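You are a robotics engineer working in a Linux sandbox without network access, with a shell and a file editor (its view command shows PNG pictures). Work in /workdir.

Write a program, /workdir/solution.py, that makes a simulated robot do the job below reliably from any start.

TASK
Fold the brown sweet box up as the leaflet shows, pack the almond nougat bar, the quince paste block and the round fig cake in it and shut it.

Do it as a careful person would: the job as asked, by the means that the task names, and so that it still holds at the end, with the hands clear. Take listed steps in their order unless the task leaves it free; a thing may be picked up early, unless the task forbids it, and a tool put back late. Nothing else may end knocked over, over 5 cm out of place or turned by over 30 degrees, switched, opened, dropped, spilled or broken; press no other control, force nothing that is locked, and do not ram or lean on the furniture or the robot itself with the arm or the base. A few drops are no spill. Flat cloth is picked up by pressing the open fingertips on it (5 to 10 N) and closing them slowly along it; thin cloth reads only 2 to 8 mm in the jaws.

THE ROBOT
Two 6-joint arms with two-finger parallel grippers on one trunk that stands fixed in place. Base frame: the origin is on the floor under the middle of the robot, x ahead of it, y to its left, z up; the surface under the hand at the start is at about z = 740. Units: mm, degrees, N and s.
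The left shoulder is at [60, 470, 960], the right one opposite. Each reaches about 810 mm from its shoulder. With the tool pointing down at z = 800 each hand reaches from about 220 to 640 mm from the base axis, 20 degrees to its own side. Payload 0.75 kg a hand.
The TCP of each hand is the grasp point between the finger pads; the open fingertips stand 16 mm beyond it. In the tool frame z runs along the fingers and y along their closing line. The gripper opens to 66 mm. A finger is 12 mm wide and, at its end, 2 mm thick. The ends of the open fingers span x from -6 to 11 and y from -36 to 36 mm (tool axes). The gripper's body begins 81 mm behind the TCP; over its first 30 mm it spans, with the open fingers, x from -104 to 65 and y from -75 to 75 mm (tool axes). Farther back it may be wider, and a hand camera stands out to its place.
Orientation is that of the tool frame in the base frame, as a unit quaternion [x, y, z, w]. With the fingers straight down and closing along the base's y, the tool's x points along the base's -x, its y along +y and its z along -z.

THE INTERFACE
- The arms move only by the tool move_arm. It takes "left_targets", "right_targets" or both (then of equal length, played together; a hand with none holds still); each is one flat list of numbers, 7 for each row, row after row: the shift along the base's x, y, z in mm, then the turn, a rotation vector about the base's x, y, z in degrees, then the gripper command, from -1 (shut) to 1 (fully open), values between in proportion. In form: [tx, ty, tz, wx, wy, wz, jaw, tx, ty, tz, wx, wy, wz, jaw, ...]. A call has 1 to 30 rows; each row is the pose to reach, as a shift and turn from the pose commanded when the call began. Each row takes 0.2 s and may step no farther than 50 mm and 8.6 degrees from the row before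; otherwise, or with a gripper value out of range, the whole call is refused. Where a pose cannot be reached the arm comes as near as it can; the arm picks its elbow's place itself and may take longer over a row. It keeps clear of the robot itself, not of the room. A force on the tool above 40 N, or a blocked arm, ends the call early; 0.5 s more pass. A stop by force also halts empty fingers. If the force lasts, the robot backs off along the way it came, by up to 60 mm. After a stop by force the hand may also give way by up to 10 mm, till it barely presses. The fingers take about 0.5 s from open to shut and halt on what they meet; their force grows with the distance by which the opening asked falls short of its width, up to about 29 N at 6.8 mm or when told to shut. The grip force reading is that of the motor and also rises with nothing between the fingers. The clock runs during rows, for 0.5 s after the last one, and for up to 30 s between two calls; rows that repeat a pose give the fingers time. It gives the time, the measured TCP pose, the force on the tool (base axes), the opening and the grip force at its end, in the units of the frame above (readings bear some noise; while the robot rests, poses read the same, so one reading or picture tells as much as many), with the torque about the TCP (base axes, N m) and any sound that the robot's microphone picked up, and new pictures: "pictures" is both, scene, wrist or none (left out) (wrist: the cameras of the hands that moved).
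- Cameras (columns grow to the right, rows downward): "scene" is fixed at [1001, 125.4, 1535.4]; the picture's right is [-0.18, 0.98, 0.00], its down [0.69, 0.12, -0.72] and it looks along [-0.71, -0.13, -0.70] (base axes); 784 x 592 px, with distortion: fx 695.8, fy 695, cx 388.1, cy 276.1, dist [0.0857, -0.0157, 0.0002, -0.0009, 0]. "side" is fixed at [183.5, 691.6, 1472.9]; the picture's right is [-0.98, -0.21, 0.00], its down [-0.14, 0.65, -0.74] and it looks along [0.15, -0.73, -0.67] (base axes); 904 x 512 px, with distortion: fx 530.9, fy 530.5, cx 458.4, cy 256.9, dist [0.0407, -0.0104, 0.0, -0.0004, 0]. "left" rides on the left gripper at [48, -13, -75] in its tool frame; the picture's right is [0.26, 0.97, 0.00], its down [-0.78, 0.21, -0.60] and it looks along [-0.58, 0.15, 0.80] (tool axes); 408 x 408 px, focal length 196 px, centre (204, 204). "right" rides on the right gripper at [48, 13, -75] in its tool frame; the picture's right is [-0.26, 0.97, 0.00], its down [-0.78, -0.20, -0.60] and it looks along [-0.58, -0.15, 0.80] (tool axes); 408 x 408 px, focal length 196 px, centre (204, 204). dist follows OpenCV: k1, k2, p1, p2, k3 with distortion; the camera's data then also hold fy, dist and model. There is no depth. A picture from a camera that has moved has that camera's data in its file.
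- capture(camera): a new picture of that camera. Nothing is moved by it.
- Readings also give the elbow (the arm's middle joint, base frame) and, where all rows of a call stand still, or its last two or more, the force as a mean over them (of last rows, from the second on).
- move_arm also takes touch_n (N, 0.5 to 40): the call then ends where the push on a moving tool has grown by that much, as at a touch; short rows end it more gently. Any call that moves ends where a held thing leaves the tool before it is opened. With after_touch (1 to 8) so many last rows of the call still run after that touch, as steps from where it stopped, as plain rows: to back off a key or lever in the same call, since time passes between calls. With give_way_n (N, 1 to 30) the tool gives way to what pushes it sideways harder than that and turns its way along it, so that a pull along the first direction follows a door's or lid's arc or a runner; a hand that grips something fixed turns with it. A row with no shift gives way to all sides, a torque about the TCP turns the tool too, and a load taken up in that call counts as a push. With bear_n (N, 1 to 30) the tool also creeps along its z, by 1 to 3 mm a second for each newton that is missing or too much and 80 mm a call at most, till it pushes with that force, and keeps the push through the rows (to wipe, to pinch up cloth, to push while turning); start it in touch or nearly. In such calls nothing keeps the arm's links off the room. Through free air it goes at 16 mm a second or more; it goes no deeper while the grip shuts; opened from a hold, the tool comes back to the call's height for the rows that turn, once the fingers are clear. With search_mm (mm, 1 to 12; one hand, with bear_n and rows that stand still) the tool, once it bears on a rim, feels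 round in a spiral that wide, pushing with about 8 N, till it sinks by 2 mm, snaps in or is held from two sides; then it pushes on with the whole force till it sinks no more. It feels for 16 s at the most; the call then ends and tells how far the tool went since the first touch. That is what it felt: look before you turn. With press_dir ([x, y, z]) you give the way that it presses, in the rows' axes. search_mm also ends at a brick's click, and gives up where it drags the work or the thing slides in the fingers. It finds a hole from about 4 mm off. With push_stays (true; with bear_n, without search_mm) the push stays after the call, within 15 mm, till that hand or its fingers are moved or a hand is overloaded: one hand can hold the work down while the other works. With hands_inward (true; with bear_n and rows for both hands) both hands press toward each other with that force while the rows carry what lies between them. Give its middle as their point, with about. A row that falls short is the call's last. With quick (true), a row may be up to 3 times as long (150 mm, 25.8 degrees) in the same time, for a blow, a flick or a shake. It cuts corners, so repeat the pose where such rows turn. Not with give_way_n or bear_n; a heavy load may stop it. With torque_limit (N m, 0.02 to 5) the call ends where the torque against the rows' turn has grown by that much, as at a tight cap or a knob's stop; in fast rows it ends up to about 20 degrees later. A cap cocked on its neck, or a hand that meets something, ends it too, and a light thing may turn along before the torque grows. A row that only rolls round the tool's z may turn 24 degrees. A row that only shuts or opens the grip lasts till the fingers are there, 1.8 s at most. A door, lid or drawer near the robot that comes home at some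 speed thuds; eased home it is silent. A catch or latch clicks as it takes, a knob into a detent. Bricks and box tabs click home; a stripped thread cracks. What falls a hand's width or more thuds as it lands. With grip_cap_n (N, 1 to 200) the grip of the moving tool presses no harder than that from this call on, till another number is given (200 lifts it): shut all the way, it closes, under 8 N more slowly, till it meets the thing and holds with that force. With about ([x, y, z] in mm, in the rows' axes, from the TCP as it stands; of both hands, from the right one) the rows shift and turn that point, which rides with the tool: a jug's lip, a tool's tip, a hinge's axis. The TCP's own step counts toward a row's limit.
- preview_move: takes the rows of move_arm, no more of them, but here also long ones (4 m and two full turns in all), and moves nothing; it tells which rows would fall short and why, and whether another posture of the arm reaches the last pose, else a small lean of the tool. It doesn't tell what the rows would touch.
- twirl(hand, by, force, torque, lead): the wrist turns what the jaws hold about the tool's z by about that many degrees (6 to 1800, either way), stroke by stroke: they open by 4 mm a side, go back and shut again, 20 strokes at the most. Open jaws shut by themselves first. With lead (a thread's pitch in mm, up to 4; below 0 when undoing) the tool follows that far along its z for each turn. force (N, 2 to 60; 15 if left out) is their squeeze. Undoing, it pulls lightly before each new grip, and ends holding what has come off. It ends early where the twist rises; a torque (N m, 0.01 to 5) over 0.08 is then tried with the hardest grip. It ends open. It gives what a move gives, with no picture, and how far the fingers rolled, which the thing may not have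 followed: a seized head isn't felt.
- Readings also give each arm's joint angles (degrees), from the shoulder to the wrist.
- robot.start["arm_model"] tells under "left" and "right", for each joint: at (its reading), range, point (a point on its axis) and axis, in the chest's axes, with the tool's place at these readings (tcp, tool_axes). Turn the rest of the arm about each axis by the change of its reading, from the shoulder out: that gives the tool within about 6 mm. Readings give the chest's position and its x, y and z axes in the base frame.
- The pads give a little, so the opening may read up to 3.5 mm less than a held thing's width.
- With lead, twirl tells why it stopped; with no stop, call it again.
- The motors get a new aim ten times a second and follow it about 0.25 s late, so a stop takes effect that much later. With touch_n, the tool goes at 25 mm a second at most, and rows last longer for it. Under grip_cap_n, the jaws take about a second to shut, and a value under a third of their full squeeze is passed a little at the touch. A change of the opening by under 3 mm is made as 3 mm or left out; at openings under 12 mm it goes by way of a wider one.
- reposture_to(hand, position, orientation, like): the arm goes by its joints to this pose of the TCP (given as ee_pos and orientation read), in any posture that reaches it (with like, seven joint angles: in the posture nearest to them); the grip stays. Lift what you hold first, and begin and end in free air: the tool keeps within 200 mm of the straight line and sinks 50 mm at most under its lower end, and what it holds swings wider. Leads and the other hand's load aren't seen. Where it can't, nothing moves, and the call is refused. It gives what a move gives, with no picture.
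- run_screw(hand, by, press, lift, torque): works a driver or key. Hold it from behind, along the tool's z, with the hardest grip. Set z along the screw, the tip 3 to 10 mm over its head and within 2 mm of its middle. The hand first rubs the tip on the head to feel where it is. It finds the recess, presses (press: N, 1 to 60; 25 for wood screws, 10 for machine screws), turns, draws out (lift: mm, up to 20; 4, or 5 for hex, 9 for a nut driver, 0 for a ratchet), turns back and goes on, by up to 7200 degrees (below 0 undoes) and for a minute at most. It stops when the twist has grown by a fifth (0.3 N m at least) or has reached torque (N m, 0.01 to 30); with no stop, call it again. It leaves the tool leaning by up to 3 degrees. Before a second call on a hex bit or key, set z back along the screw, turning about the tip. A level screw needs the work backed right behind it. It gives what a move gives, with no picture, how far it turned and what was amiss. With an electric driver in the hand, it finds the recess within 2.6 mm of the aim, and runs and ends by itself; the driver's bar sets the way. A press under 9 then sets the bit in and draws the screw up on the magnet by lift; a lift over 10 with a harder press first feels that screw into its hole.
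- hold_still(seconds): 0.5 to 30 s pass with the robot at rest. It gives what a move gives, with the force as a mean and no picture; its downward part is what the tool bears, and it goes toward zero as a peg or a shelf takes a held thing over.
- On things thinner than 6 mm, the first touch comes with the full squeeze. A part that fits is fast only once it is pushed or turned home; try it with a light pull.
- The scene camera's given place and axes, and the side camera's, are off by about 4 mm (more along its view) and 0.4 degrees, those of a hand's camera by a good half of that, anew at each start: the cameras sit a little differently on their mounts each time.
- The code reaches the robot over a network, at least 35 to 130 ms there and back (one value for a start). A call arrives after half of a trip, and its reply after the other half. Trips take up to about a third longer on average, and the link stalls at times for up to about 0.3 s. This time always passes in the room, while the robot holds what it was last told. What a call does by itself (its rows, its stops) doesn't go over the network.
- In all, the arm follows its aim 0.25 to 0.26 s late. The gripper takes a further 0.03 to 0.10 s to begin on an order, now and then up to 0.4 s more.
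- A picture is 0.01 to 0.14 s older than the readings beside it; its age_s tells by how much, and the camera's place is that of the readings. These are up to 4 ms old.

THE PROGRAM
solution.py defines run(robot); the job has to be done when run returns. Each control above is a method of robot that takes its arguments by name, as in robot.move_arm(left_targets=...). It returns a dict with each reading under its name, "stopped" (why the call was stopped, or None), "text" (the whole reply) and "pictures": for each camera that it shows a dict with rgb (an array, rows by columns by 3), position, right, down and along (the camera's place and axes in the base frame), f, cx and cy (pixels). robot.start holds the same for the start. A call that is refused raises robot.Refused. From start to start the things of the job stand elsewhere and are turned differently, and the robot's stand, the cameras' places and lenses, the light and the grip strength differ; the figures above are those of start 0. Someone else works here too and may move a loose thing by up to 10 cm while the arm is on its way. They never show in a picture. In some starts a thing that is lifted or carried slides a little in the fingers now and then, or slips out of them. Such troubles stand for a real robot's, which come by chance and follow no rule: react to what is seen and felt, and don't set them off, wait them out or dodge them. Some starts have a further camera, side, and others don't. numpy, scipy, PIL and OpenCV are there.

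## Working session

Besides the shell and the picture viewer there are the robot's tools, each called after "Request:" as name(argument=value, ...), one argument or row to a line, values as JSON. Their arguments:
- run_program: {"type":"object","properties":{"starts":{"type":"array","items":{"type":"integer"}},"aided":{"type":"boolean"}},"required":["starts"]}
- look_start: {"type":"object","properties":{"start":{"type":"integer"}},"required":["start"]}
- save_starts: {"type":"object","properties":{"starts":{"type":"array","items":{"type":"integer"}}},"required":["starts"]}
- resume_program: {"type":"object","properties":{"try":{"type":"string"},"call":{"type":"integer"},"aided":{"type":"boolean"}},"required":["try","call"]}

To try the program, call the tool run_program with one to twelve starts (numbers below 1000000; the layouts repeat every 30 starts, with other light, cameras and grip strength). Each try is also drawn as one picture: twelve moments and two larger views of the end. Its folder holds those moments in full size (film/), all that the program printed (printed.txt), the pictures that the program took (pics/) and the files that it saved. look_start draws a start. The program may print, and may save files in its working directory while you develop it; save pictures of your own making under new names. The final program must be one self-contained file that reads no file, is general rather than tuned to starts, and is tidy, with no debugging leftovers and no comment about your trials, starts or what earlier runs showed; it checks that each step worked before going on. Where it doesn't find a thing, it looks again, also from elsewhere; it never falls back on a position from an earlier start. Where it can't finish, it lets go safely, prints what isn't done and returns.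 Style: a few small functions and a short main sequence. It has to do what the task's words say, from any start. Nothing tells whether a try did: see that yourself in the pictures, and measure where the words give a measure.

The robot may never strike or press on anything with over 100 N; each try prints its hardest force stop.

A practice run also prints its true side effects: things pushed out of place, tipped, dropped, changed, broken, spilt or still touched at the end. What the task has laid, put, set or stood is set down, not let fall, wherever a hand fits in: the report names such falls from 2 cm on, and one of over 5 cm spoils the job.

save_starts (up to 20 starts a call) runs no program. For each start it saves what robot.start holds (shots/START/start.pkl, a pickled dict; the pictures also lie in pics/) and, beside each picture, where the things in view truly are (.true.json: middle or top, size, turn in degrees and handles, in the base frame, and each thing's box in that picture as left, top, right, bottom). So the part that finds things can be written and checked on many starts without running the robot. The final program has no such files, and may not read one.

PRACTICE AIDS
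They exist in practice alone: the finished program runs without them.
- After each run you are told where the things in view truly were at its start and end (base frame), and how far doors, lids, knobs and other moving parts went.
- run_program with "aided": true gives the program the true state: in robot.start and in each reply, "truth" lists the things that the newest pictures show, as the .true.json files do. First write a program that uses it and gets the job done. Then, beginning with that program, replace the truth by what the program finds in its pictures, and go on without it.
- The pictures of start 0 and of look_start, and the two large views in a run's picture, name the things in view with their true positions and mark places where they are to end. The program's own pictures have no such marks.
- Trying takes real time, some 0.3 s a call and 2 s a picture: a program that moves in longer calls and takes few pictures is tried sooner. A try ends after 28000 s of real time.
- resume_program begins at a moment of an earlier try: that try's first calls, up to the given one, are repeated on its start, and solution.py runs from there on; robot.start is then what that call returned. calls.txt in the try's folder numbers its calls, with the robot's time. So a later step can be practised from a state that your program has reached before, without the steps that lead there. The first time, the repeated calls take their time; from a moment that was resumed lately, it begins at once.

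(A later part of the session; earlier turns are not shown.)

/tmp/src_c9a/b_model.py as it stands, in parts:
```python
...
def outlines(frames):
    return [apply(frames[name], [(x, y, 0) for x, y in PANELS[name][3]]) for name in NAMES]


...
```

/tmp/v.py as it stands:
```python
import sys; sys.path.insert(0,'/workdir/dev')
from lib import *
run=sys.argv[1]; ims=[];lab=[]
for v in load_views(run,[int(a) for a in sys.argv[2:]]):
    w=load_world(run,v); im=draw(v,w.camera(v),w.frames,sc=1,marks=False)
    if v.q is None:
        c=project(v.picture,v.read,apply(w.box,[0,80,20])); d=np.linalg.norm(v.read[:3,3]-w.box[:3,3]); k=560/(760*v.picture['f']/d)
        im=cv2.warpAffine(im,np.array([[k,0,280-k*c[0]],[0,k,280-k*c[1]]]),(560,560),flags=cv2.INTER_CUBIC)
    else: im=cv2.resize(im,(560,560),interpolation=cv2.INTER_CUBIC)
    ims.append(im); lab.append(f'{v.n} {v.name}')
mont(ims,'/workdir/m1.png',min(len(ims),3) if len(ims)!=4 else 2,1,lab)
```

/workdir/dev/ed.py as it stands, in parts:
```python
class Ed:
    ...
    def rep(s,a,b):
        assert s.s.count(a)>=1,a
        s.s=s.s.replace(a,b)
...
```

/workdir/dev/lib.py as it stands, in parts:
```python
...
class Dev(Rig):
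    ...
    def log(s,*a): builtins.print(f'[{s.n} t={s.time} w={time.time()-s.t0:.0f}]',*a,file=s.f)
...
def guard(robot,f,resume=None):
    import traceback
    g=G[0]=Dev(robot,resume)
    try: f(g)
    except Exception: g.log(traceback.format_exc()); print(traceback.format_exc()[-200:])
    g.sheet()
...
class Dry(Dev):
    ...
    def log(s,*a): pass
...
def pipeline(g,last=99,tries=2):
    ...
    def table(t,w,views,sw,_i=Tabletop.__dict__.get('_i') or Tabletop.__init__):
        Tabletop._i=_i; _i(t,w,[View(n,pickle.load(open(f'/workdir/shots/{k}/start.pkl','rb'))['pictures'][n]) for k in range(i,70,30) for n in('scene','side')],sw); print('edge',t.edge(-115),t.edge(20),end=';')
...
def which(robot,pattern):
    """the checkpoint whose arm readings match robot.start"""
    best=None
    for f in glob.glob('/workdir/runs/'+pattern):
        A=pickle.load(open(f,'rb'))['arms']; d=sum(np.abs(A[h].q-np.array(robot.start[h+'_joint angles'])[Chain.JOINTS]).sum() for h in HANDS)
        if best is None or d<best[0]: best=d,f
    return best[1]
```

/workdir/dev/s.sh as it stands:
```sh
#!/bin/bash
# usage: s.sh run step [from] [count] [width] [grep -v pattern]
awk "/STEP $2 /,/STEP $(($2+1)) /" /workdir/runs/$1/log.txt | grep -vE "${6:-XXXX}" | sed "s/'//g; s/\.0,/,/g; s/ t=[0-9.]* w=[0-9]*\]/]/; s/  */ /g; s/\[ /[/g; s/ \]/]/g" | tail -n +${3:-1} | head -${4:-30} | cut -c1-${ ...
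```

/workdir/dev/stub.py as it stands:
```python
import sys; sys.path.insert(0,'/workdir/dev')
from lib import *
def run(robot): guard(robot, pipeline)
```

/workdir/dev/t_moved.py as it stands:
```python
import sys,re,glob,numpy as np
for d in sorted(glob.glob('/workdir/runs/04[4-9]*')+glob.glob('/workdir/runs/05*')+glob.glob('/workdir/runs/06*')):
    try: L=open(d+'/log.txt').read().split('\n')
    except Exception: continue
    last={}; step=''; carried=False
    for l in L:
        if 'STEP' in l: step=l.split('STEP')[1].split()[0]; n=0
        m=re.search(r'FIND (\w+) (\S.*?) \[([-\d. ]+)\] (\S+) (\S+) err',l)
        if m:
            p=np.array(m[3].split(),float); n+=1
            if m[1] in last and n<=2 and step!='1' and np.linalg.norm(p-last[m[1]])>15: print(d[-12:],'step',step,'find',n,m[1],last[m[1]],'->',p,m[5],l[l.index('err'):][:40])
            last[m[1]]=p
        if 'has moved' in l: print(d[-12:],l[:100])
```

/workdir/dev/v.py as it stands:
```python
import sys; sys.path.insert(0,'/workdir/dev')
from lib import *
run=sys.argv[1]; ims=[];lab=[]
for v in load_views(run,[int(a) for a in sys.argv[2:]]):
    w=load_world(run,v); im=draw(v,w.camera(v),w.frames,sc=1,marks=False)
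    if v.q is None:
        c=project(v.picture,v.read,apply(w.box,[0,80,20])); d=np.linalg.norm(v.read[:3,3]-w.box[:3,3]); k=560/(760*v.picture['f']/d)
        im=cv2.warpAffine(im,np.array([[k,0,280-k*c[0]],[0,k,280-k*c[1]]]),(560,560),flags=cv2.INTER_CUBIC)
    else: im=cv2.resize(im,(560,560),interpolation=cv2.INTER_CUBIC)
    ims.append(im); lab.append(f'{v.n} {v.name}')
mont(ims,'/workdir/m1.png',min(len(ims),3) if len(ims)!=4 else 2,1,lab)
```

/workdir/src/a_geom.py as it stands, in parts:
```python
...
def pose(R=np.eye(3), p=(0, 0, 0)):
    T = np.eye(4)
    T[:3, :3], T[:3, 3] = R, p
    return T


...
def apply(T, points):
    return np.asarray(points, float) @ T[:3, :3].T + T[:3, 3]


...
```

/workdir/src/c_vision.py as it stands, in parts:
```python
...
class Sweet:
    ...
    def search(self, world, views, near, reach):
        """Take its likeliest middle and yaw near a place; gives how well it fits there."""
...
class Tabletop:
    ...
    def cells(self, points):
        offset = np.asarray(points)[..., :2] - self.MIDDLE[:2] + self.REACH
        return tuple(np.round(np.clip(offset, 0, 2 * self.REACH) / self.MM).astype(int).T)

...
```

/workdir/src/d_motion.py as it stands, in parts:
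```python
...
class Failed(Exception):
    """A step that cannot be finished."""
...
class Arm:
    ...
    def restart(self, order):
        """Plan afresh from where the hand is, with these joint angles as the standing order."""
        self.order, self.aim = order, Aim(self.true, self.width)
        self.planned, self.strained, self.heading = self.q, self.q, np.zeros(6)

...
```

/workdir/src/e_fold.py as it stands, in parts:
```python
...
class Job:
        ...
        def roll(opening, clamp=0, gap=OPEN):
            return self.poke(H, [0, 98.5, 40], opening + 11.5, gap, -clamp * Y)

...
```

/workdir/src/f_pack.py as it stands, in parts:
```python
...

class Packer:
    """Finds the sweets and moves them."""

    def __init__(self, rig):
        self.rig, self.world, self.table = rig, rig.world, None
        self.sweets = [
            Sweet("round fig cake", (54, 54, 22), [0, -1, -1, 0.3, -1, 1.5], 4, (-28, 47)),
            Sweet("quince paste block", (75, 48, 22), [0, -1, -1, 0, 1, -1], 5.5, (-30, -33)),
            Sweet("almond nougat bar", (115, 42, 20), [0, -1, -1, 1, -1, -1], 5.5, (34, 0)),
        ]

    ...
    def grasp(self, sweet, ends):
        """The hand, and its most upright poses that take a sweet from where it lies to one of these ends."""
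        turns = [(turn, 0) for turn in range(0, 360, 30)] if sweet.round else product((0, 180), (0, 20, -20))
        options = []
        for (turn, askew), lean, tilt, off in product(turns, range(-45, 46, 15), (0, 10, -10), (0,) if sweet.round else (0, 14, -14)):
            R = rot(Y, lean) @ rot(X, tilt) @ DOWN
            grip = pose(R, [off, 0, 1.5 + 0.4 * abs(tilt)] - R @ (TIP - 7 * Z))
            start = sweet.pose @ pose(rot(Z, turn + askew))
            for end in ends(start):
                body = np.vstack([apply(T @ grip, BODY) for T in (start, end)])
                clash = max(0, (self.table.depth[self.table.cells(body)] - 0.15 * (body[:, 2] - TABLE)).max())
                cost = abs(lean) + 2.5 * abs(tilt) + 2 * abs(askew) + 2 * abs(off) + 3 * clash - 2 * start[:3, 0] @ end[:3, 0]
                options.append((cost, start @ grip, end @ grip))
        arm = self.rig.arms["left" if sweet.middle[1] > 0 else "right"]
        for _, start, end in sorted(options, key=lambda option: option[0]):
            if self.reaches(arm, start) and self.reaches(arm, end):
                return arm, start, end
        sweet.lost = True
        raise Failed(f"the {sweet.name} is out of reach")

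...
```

```bash
cd /workdir && rm dev/t_moved.py
python - <<'E'
import sys; sys.path.insert(0,'dev')
from ed import Ed
with Ed('src/f_pack.py') as e:
    e.rep('''

class Packer:''','''

def intrusion(T, points):
    """How deep the deepest of these points lies in the wedge that the open fingers fill at a tool pose."""
    x, y, z = np.abs(apply(inv(T), points) - TIP).T
    return np.minimum(10 + 0.42 * z - x, 37 + 0.46 * z - y).max(initial=0)


class Packer:''')
    e.rep('''        options = []
''','''        edges = np.vstack([np.vstack(np.linspace(part, np.roll(part, 1, 0), 20)) for part in outlines(self.world.frames)])
        walls, options = edges[edges[:, 2] > TABLE + 25], []
''')
    e.rep('''                clash = max(0, (self.table.depth[self.table.cells(body)] - 0.15 * (body[:, 2] - TABLE)).max())
''','''                clash = max(intrusion(start @ grip, walls), *self.table.depth[self.table.cells(body)] - 0.15 * (body[:, 2] - TABLE))
''')
E
cat > dev/stub_drop.py <<'E'
import sys; sys.path.insert(0,'/workdir/dev')
from lib import *
DROPS={'fig':[95],'quince':[-100],'nougat':[-125]}
_send=Dev.send
def send(s,rows,**o):
    key=[k for k in DROPS if k in s.label and DROPS[k]]
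    if key and len(rows)==1:
        (a,r),=rows.items(); y0=DROPS[key[0]][0]
        if 30<a.width<58 and r[0][1]==0:
            ys=[apply(inv(s.world.box)@a.at(q),TIP)[1] for q,_ in r]
            k=[i for i,y in enumerate(ys) if (y-y0)*np.sign(y0)<0]
            if k:
                DROPS[key[0]].pop(0); k=k[0]
                q=r[k][0] if k==0 else r[k-1][0]+(r[k][0]-r[k-1][0])*(y0-ys[k-1])/(ys[k]-ys[k-1])
                _send(s,{a:r[:k]+[(q,0)]*2+[(q,OPEN)]*3},**o); a.restart(q); a.aim.gap=OPEN; s.log('DROPPED',key[0]); raise Failed('test drop')
    return _send(s,rows,**o)
Dev.send=send
def f(g):
    g.fixed=['scene','side'] if 0 else g.fixed; pipeline(g,18)
def run(robot): guard(robot, f, which(robot,'058_*/s15.pkl'))
E
cp dev/stub.py solution.py; python dev/smoke.py 2>&1 | tail -1; python dev/t_dry.py 0,0 0 9 8 | grep -E "^==|dry ok|FAILED|Error" | cut -c1-250; cp dev/stub_drop.py solution.py; grep "MARK s15" runs/058_start53/log.txt
```

```text
smoke ok 71
== 0 edge 134.0 154.0;  fig [471. 348.]->[520. 380.];  paste [ 409. -382.]->[ 410. -420.];  nougat [ 261. -377.]->[ 280. -440.] lean 15 t0.1;dry 337 folding the near wing r [88. 64. 33.] q [ 39.  39.  92.  36.  30. 112.] {'rB:top': 5, 'rB:inner': 5}
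dry ok 497
== 9 edge 202.0 206.0;  fig [516. 361.]->[520. 410.];  nougat [ 319. -450.]->[ 320. -500.];dry 323 folding the near wing l [-88.  64.  33.] q [ 39.  39.  92.  36.  30. 112.] {'lB:top': 5, 'lB:inner': 5}
dry ok 482
== 8 edge 194.0 182.0;  fig [430. 379.]->[520. 380.];  paste [ 764. -363.]->[ 600. -570.] lean 46 t16.0;dry 323 folding the near wing r [88. 64. 33.] q [ 39.  39.  92.  36.  30. 112.] {'rB:top': 5, 'rB:inner': 5}
dry ok 482
[315 t=645.8 w=690] MARK s15 call 315
```

Request:
resume_program(
  try="058_start53",
  call=315,
  aided=true,
)

```text
start 53: the program ran to its end; ended at 1178 s after 320 calls; force stops 0; side effects: quince paste block was let fall 3 cm into its place; picture: runs/062_start53/film.png
truly, at the start (base frame, mm): brown sweet box middle [438.0, -31.0, 741.0], turned 22.0 degrees; almond nougat bar middle [489.0, -357.0, 750.0], turned 108.0 degrees; brown sweet box inside top [437.0, -29.0, 743.0], turned 22.0 degrees; quince paste block middle [618.0, -397.0, 751.0], turned -47.0 degrees; round fig cake middle [546.0, 406.0, 751.0], turned -28.0 degrees; brown sweet box back wall middle [391.0, 83.0, 741.0], turned to -0.0 degrees (shut 90.0, open 0.0); brown sweet box left back ear middle [282.0, 37.0, 741.0], turned to 0.0 degrees (shut 90.0, open 0.0); brown sweet box lid middle [346.0, 192.0, 741.0], turned to 0.0 degrees (shut 90.0, open 0.0); brown sweet box left front ear middle [376.0, -189.0, 741.0], turned to -0.0 degrees (shut 90.0, open 0.0); brown sweet box left lid wing middle [245.0, 154.0, 741.0], turned to 0.0 degrees (shut 90.0, open 0.0); brown sweet box left side middle [329.0, -76.0, 741.0], turned to 0.0 degrees (shut 90.0, open 0.0); brown sweet box right back ear middle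 [500.0, 127.0, 741.0], turned to 0.0 degrees (shut 90.0, open 0.0); brown sweet box inner wall middle [507.0, -200.0, 741.0], turned to -0.0 degrees (shut 90.0, open 0.0); brown sweet box wall top middle [496.0, -173.0, 741.0], turned to -0.0 degrees (shut 90.0, open 0.0); brown sweet box front wall middle [485.0, -145.0, 741.0], turned to -0.0 degrees (shut 90.0, open 0.0); brown sweet box right lid wing middle [444.0, 236.0, 741.0], turned to 0.0 degrees (shut 90.0, open 0.0)
truly, at the end (base frame, mm): brown sweet box middle [364.0, 10.0, 741.0], turned 1.0 degrees; almond nougat bar middle [490.0, -438.0, 750.0], turned 108.0 degrees; brown sweet box inside top [364.0, 11.0, 743.0], turned 1.0 degrees; quince paste block middle [416.0, -113.0, 778.0], turned -84.0 degrees; round fig cake middle [335.0, 59.0, 754.0], turned -161.0 degrees; brown sweet box lid flap middle [357.0, 350.0, 763.0], turned to 67.7 degrees (shut 90.0, open 0.0); brown sweet box left lid wing middle [273.0, 252.0, 763.0], turned to 93.2 degrees (shut 90.0, open 0.0); brown sweet box lid middle [359.0, 251.0, 742.0], turned to -0.1 degrees (shut 90.0, open 0.0); brown sweet box right lid wing middle [444.0, 256.0, 763.0], turned to 93.8 degrees (shut 90.0, open 0.0); brown sweet box back wall middle [361.0, 133.0, 742.0], turned to 0.3 degrees (shut 90.0, open 0.0); brown sweet box left back ear middle [299.0, 107.0, 768.0], turned to 78.8 degrees (shut 90.0, open 0.0); brown sweet box wall top middle [366.0, -84.0, 795.0], turned to 80.4 degrees (shut 90.0, open 0.0); brown sweet box right back ear middle [424.0, 108.0, 768.0], turned to 83.3 degrees (shut 90.0, open 0.0); brown sweet box front wall middle [366.0, -87.0, 768.0], turned to 89.6 degrees (shut 90.0, open 0.0); brown sweet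 box left front ear middle [304.0, -85.0, 768.0], turned to 89.6 degrees (shut 90.0, open 0.0); brown sweet box inner wall middle [366.0, -80.0, 770.0], turned to 98.7 degrees (shut 90.0, open 0.0)
truly, parts that move: brown sweet box back wall turns from 90 (shut) to 0 (open) degrees: -0 at the start, -0.6 to 90.5 on the way, 0.3 at the end; brown sweet box left back ear turns from 90 (shut) to 0 (open) degrees: 0 at the start, -59.8 to 149.6 on the way, 78.8 at the end; brown sweet box lid turns from 90 (shut) to 0 (open) degrees: 0 at the start, -1.2 to 14.9 on the way, -0.1 at the end; brown sweet box left front ear turns from 90 (shut) to 0 (open) degrees: -0 at the start, -59.9 to 137.3 on the way, 89.6 at the end; brown sweet box left lid wing turns from 90 (shut) to 0 (open) degrees: 0 at the start, 0 to 159.4 on the way, 93.2 at the end; brown sweet box left side turns from 90 (shut) to 0 (open) degrees: 0 at the start, 0 to 155.2 on the way, 89.6 at the end; brown sweet box right back ear turns from 90 (shut) to 0 (open) degrees: 0 at the start, -70.7 to 147 on the way, 83.3 at the end; brown sweet box inner wall turns from 90 (shut) to 0 (open) degrees: -0 at the start, -0 to 111.1 on the way, 98.7 at the end
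NOT DONE packing the quince paste block
```

```bash
cd /workdir && grep -E "STEP|DROPPED|Failed|FIND|stopped" runs/062_start53/log.txt | sed "s/'//g; s/ t=[0-9.]* w=[0-9]*\]/]/; s/  */ /g" | cut -c1-130 | head -30; n=$(grep -E "FIND paste" runs/062_start53/log.txt | sed -n 3p | sed 's/^\[\([0-9]*\).*/\1/'); python dev/v.py 062_start53 $((n-5)) $((n-4)) $((n-3)) $((n-2)) $n
```

```text
[315] STEP 16 packing the round fig cake
[322] FIND fig [left] [546. 404.] 0 0.84 err [ 0. -2. 0. 751. 0.]
[324] FIND fig [left] [546. 404.] 0 0.83 err [ 0. -2. 0. 751. 0.]
[329] DROPPED fig
[330] Failed While packing the round fig cake: test drop.
[349] FIND fig [left] [352.6 103.6] 0 0.96 err [ -0.4 -3.4 0. 769. 130. ]
[352] FIND fig [left] [353.6 108.6] 0 0.95 err [ 0.6 1.6 0. 769. 130. ]
[355] FIND fig [left] [349.6 103.6] 0 0.68 err [ -3.4 -3.4 0. 769. 130. ]
[368] FIND fig [left] [324.6 32.5] 0 1.17 err [ -0.4 -0.5 0. 754. 180. ]
[368] Failed While packing the round fig cake: the round fig cake is not in its place.
[387] FIND fig [left] [325.6 32.5] 0 1.17 err [ 0.6 -0.5 0. 754. 180. ]
[389] FIND fig [left] [325.6 32.5] 0 1.17 err [ 0.6 -0.5 0. 754. 180. ]
[402] FIND fig [left] [333.2 51. ] 0 1.17 err [ 0.2 -1. 0. 754. 180. ]
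[402] STEP 17 packing the quince paste block
[409] FIND paste [right] [ 617. -395.] 132.5 0.87 err [ -1. 2. -0.5 751. 0. ]
[412] FIND paste [right] [ 618. -398.] 135.0 0.87 err [ 0. -1. 2. 751. 0.]
[417] DROPPED quince
[418] Failed While packing the quince paste block: test drop.
[437] FIND paste [right] [ 431. -128.7] 2.5 0.62 err [ 15. -12.7 85.5 778. 64. ]
[439] FIND paste [right] [ 417. -103.7] 95.0 0.71 err [ 1. 12.3 -2. 778. 64. ]
[441] FIND paste [right] [ 411. -100.7] 105.0 0.53 err [ -5. 15.3 8. 778. 64. ]
[443] FIND paste [right] [ 422. -108.7] 15.0 0.45 err [ 6. 7.3 -82. 778. 64. ]
[462] FIND paste 12 [ 424. -106.] 75.0 0.6 err [ 8. 10. -22. 778. 64.]
[464] FIND paste [right] [419. -96.] 90.0 0.53 err [ 3. 20. -7. 778. 64.]
[466] FIND paste [right] [ 411. -103.] 102.5 0.47 err [ -5. 13. 5.5 778. 64. ]
[485] FIND paste 12 [ 423. -107.] 75.0 0.6 err [ 7. 9. -22. 778. 64.]
[487] FIND paste [right] [ 417. -100.] 90.0 0.54 err [ 1. 16. -7. 778. 64.]
[489] FIND paste [right] [ 413. -101.] 160.0 0.4 err [ -3. 12. 64. 778. 59.]
[489] Failed While packing the quince paste block: the quince paste block could not be gripped.
[524] FIND paste 12 [ 423. -108.] 75.0 0.7 err [ 7. 5. -21. 778. 59.]Traceback (most recent call last):
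  File "/workdir/dev/v.py", line 5, in <module>
    w=load_world(run,v); im=draw(v,w.camera(v),w.frames,sc=1,marks=False)
  File "/workdir/dev/lib.py", line 278, in load_world
    w=pickle.load(open(f'/workdir/runs/{run}/s0.pkl','rb'))['world']; w.x,w.cov=v.state[0].copy(),v.state[1].copy(); return w
                  ~~~~^^^^^^^^^^^^^^^^^^^^^^^^^^^^^^^^^^^^
FileNotFoundError: [Errno 2] No such file or directory: '/workdir/runs/062_start53/s0.pkl'
```

View /workdir/m1.png

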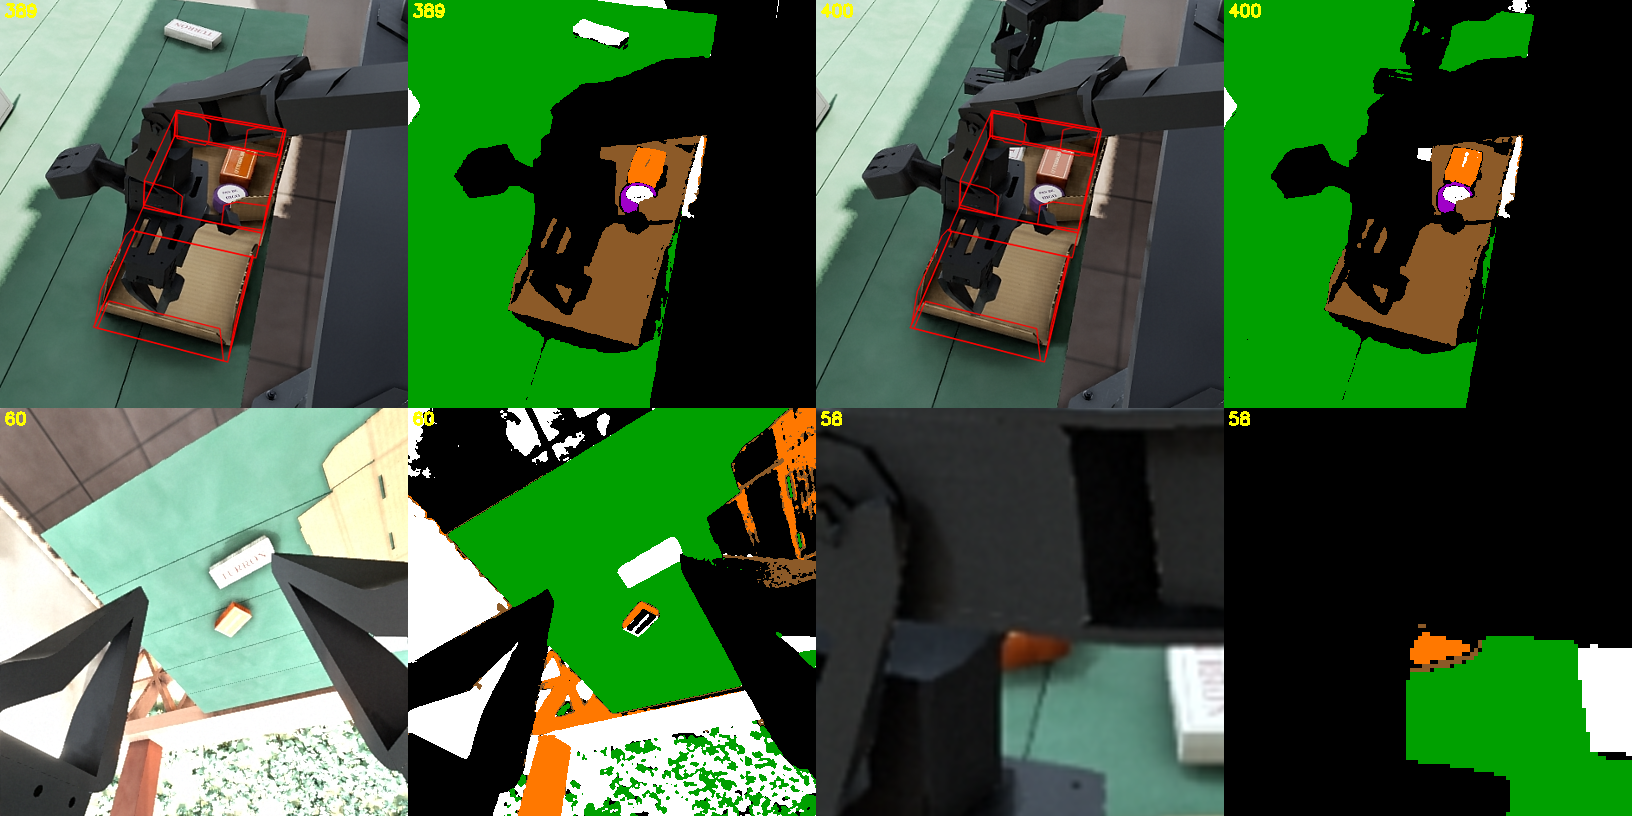

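```bash
cd /workdir
for d in runs/05[168]_*; do grep -B2 "SNAP back" $d/log.txt | sed "s/'//g" | grep -oE " w [0-9]\.[0-9] [0-9.]+|(back|lid): [0-9.]+" | tr '\n' ' '; echo -n '|'; done | cut -c1-1100; echo; cat dev/ed.py; awk 'length>130' src/*.py | wc -l;  awk 'length>120' src/*.py | wc -l
```

```text
| w 3.0 11.5 back: 90.5 lid: 11.9 | w 3.0 11.5 back: 90.5 lid: 11.2 | w 3.0 11.6 back: 90.5 lid: 11.2 | w 3.1 11.8 back: 90.5 lid: 12.2 | w 3.1 12.0 back: 90.5 lid: 12.5 | w 3.1 10.7 back: 90.5 lid: 11.6 || w 3.0 11.4 back: 90.5 lid: 11.2 | w 3.0 11.0 back: 90.5 lid: 11.5 | w 3.2 11.2 back: 90.5 lid: 11.6 | w 2.8 11.1 back: 90.5 lid: 11.3 | w 2.9 11.7 back: 90.5 lid: 11.8 | w 3.0 13.0 back: 90.5 lid: 11.9 | w 2.9 11.3 back: 90.5 lid: 11.9 | w 2.9 11.2 lid: 11.5 back: 90.5 | w 2.9 12.3 back: 90.5 lid: 11.7 | w 3.1 11.5 back: 90.5 lid: 10.8 | w 2.8 12.3 back: 90.5 lid: 11.3 | w 3.0 11.0 back: 90.5 lid: 11.9 | w 3.1 12.3 back: 90.5 lid: 11.9 | w 3.2 12.5 back: 90.5 lid: 12.4 | w 2.9 11.4 back: 90.5 lid: 11.2 | w 2.9 12.4 back: 90.5 lid: 11.6 | w 2.9 12.6 back: 90.5 lid: 11.2 | w 3.0 10.7 back: 90.5 lid: 11.5 | w 3.0 11.3 back: 90.5 lid: 11.6 | w 0.0 16.0 |

class Ed:
    def __init__(s,p): s.p='/workdir/'+p; s.s=open(s.p).read()
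    def __enter__(s): return s
    def __exit__(s,t,*a):
        if t is None: open(s.p,'w').write(s.s)
    def rep(s,a,b):
        assert s.s.count(a)>=1,a
        s.s=s.s.replace(a,b)
    def between(s,a,b,t):
        i=s.s.index(a); j=s.s.index(b,i+1) if b else len(s.s); s.s=s.s[:i]+t+s.s[j:]
9
30
```

```bash
cd /workdir && bash dev/s.sh 058_start9 11 1 60 175 | grep -vE "\] l (1|[0-9]+) tip \[-?[0-9.]+ (1[0-9]|2[0-9])\." | head -22; echo; bash dev/s.sh 058_start39 11 1 60 150 | grep -E "\] r |LOOK" | tail -18 | head -8
```

```text
[220] STEP 11 raising the back wall
[221] r 6 tip [44. 378.3 174.1] miss [-1. 0.1 1.7] w 65.2 0.0 F [2.9 0.2 0.4] q5 65 
[224] LOOK box [396.2 -3.1 178.] err [0.6 -0. 0.] top=85/79.8 inner=94/99.3
[227] LOOK box [396.7 -3.8 178.] err [0.9 0.1 0.] top=85/79.8 inner=94/99.3
[228] r 11 tip [-0.7 353.5 12.1] miss [0.2 1.3 -2.1] w 65.2 0.0 F [-0.4 0.7 1.2] q5 28 
[229] r 19 tip [4.3 345.5 10.8] miss [-4.3 0.7 2.2] w 66.1 3.0 F [-3.1 -9.6 12.1] q5 26 
[230] r 17 tip [-6. 351.2 26.7] miss [-6. 26. -5.8] w 66.1 2.5 F [-1. -20.1 -3.5] q5 56 
[231] r 9 tip [-0.5 266.4 112.8] miss [-0.5 0.4 -0.7] w 16.2 0.0 F [-3. -0.5 1.] q5 56 
[232] r 7 tip [0.2 271.2 105.6] miss [0.2 0. -1.8] w 0.0 15.8 F [0.3 0.5 0.9] q5 56 
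[233] r 1 tip [-0.9 270.6 114.1] miss [-0.9 210.1 -98.8] w 0.0 15.8 F [0.5 0.1 -2.2] q5 57 
[234] r 1 tip [-1.4 269.7 120.9] miss [-1.4 209.3 -92.1] w 0.0 16.2 F [-0.3 -0.1 -3.4] q5 58 
[235] r 1 tip [-4.5 269.3 129.] miss [-4.5 208.8 -84.] w 0.0 15.8 F [-0.4 0. -2.] q5 59 
[236] r 1 tip [-5.3 269.1 134.6] miss [-5.3 208.6 -78.4] w 0.0 15.9 F [-1.6 0.6 -2.4] q5 60 
[237] r 1 tip [-6.9 268. 142.9] miss [-6.9 207.5 -70.] w 0.0 15.7 F [-0.1 0.8 -1.9] q5 60 
[238] r 1 tip [-7.7 260.6 149.5] miss [-7.7 200.1 -63.5] w 0.0 16.0 F [0. 0.3 -2.6] q5 58 
[239] r 1 tip [-8.3 254.5 157.3] miss [-8.3 194.1 -55.7] w 0.0 15.7 F [0.7 -0.2 -2.6] q5 57 
[240] r 1 tip [-7.2 247.4 163.2] miss [-7.2 186.9 -49.8] w 0.0 15.9 F [-0.4 -0.9 -3.2] q5 55 
[241] r 1 tip [-8.2 239.5 170.8] miss [-8.2 179. -42.2] w 0.0 15.8 F [-0.6 -0.4 -2.8] q5 54 
[242] r 1 tip [-7.5 232.5 176.8] miss [-7.5 172. -36.2] w 0.0 16.3 F [-0.1 -0.8 -2.9] q5 53 
[243] r 1 tip [-6.7 224.1 183.4] miss [-6.7 163.6 -29.6] w 0.0 15.3 F [-0.3 -0.3 -1.2] q5 53 
[244] r 1 tip [-7.6 216.5 189.6] miss [-7.6 156.1 -23.4] w 0.0 15.6 F [-0.5 -0.1 -1.9] q5 53 
[245] r 1 tip [-6.6 208.5 195.2] miss [-6.6 148. -17.8] w 0.0 15.6 F [0.6 0.8 -2.1] q5 54 

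[276] r 1 tip [3. 259.6 133.] miss [3. 199.2 -79.9] w 2.9 12.2 F [0.7 9.2 -12.2] q5 60 
[277] r 1 tip [2.9 253.9 141.] miss [2.9 193.4 -72.] w 2.9 12.3 F [-0.3 6.4 -11.2] q5 58 
[278] r 1 tip [2.7 248.5 146.9] miss [2.7 188. -66.1] w 2.9 12.1 F [-0.4 6.3 -10.9] q5 57 
[279] r 1 tip [2.9 241.8 154.2] miss [2.9 181.3 -58.8] w 2.9 12.2 F [1.2 6.9 -12.4] q5 55 
[280] r 1 tip [2.9 235. 160.4] miss [2.9 174.5 -52.6] w 2.9 11.6 F [-0.2 6.3 -12.4] q5 54 
[281] r 1 tip [2.9 228.8 165.9] miss [2.9 168.3 -47.1] w 2.9 11.5 F [1.4 5.5 -12.6] q5 54 
[282] r 1 tip [2.6 221.7 171.5] miss [2.6 161.2 -41.5] w 2.6 11.5 F [0.9 5.4 -12.2] q5 53 
[283] r 1 tip [2.6 213.4 177.2] miss [2.6 152.9 -35.7] w 2.9 12.1 F [-0.6 4.7 -11.5] q5 53 
```

```bash
cd /workdir && cat > dev/t_bw.py <<'E'
import sys,re,glob
for d in sorted(sum([glob.glob('/workdir/runs/'+p) for p in sys.argv[1:]],[])):
    try: L=open(d+'/log.txt').read().split('STEP 11')[1].split('STEP 12')[0].split('\n')
    except Exception: continue
    i=[k for k,l in enumerate(L) if re.search(r'\] +[lr] 7 tip',l) and re.search(r'\] w [0-3]\.',l)]
    if not i: continue
    h=re.search(r'\] +([lr]) ',L[i[0]])[1]; M=[l for l in L[:i[0]+1] if re.search(r'\] +'+h+r' \d+ tip',l)][-4:]
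    num=lambda key,l:[float(x) for x in re.search(key+r' \[(.*?)\]',l)[1].split()]
    e=[l for l in L[:i[0]] if 'LOOK' in l][-1]
    print(d[-11:],' | '.join(f"{num('miss',l)[1]:5.1f}{num('miss',l)[2]:5.1f} F{abs(num('F',l)[1]):3.0f}{num('F',l)[2]:4.0f}" for l in M[:3]),re.search(r'\] w (\S+)',M[3])[1],re.sub(' +',' ',e[e.index('err'):])[:22])
E
python dev/t_bw.py '056_*' '057_*' '058_*'; bash dev/s.sh 058_start9 11 1 100 200 | grep SNAP; bash dev/s.sh 058_start9 12 1 100 200 | grep LOOK | head -2; grep -E "^\[(229|230|231) " runs/058_start9/log.txt | cut -c1-20; ls runs/058_start9/film
```

```text
056_start14  -0.3 -0.9 F 10   3 |   2.9  0.4 F  1  -1 |   1.7 -0.5 F  3   1 2.9 err [2.3 3.2 0. ] earB
056_start15  -1.4 -2.1 F  8   1 |   1.2 -0.6 F  1  -4 |   1.6 -0.4 F  2   1 3.0 err [-3.2 5.3 0.5] 
056_start23  -0.5  1.5 F 11   7 |   0.6 -0.1 F  2  -2 |   1.6 -0.8 F  2   2 2.9 err [-0.3 -1.1 0.2] ea
056_start25  -0.3  2.0 F  9   8 |   0.8 -0.1 F  1  -2 |   2.0 -0.7 F  3   1 2.8 err [ 0.6 -2.9 -0.1] t
/056_start5  -0.9  0.0 F 10   7 |   0.2 -0.0 F  2  -2 |   1.5 -0.4 F  1   1 2.9 err [-4.2 -0.1 -0.1] e
056_start50  -0.4 -0.0 F 10   7 |   0.9 -0.2 F  2  -2 |   2.6 -1.0 F  1   0 2.8 err [ 0.3 0.6 -0.1] 
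056_start54  -1.1  0.0 F 10   4 |   1.2 -1.0 F  2  -3 |   1.6  0.4 F  1   1 2.8 err [-2. 0.1 -0.1] ear
056_start81  -0.2 -0.1 F 10   4 |   2.0 -0.1 F  1  -3 |   2.1 -0.7 F  1   1 2.8 err [1.8 4.3 0.3] 
57_start111   0.7  0.4 F  9   7 |   1.3 -0.4 F  0  -3 |   1.2 -0.5 F  1   1 2.9 err [1.7 4.9 0.2] 
057_start38  -0.2  0.4 F 10   5 |   1.9 -0.1 F  2  -2 |   3.2 -0.5 F  1   1 2.9 err [-3.3 1.5 -0. ] 
057_start39  -1.0  1.5 F  9   7 |   1.8 -0.0 F  1  -2 |   2.5 -0.4 F  2   1 2.9 err [ 0.1 -0.5 0. ] 
057_start47  -1.4 -0.1 F  9   4 |   2.4  0.4 F  2  -2 |   3.0  2.6 F  0   2 2.8 err [-2.3 -1.4 -0.1] 
057_start49  -0.9  0.2 F 10   4 |   1.9 -0.2 F  2  -2 |   2.7 -0.6 F  1   1 2.9 err [ 2.3 1.2 -0.1] 
057_start55  -1.4  2.6 F  9  10 |   0.4 -0.2 F  0  -3 |   1.2 -0.5 F  1   1 2.8 err [-0.5 -2.5 -0.5] 
057_start80   0.4  1.2 F 10   7 |   1.6 -0.2 F  1  -2 |   2.9 -0.4 F  1   0 2.7 err [-1.6 -1.1 -0.3] 
58_start111   0.9 -0.2 F 10   5 |   1.4 -0.4 F  2  -2 |   2.0 -0.1 F  2   1 2.7 err [0.6 4. 0. ] top=8
058_start23   0.1  1.9 F 10   8 |   0.4  0.9 F  1  -3 |   1.0  1.7 F  2  -0 2.9 err [-0.8 -1.8 0.3] to
058_start25  -0.2  2.9 F  9  11 |   1.6 -1.1 F  1  -3 |   1.8 -0.2 F  2   1 2.8 err [-1.6 -2.7 -0.4] 
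058_start34  -0.3  0.5 F  9   5 |   1.2 -0.0 F  2  -2 |   3.1 -0.4 F  2   1 2.9 err [-1.9 3.4 0.3] top
058_start39  -0.8  2.1 F 10   9 |   1.9  0.3 F  2  -2 |   2.7 -1.2 F  2   1 2.9 err [-0. -0.7 -0. ] 
058_start52  -0.0  0.7 F 10   6 |   1.2 -0.5 F  1  -3 |   2.0 -0.7 F  2   0 2.9 err [-0.6 -0.8 -0.4] 
058_start53  -0.7 -0.1 F 10   6 |   1.0 -0.3 F  2  -2 |   1.8 -0.2 F  2   0 2.9 err [-0.9 -0.8 -0.2] 
/058_start9   0.7  2.2 F 10  12 |  26.0 -5.8 F 20  -4 |   0.4 -0.7 F  0   1 0.0 err [0.9 0.1 0. ] top=
[262] SNAP back [400, 2, 741.0] 180.0 0 {sideR: 89.9, sideL: 91.3, earBR: 84.4, inner: 99.3, earBL: 84.5, front: 89.6, top: 79.8, earFR: 89.6, earFL: 89.6}
[271] LOOK box [372.1 141.4 182.3] err [1.3 -0.6 -0.1] top=85/79.8 inner=94/99.3
[275] LOOK box [372.1 141.3 182.3] err [1.4 -0.4 -0.] top=85/79.8 inner=94/99.3
[229 t=483.6 w=493] 
[229 t=483.6 w=493] 
[230 t=487.6 w=498] 
[230 t=487.6 w=498] 
[231 t=490.0 w=501] 
[231 t=490.0 w=501] 
00_0s.png
01_59s.png
02_135s.png
03_249s.png
04_338s.png
05_413s.png
06_540s.png
07_591s.png
08_658s.png
09_722s.png
10_774s.png
11_837s.png
```

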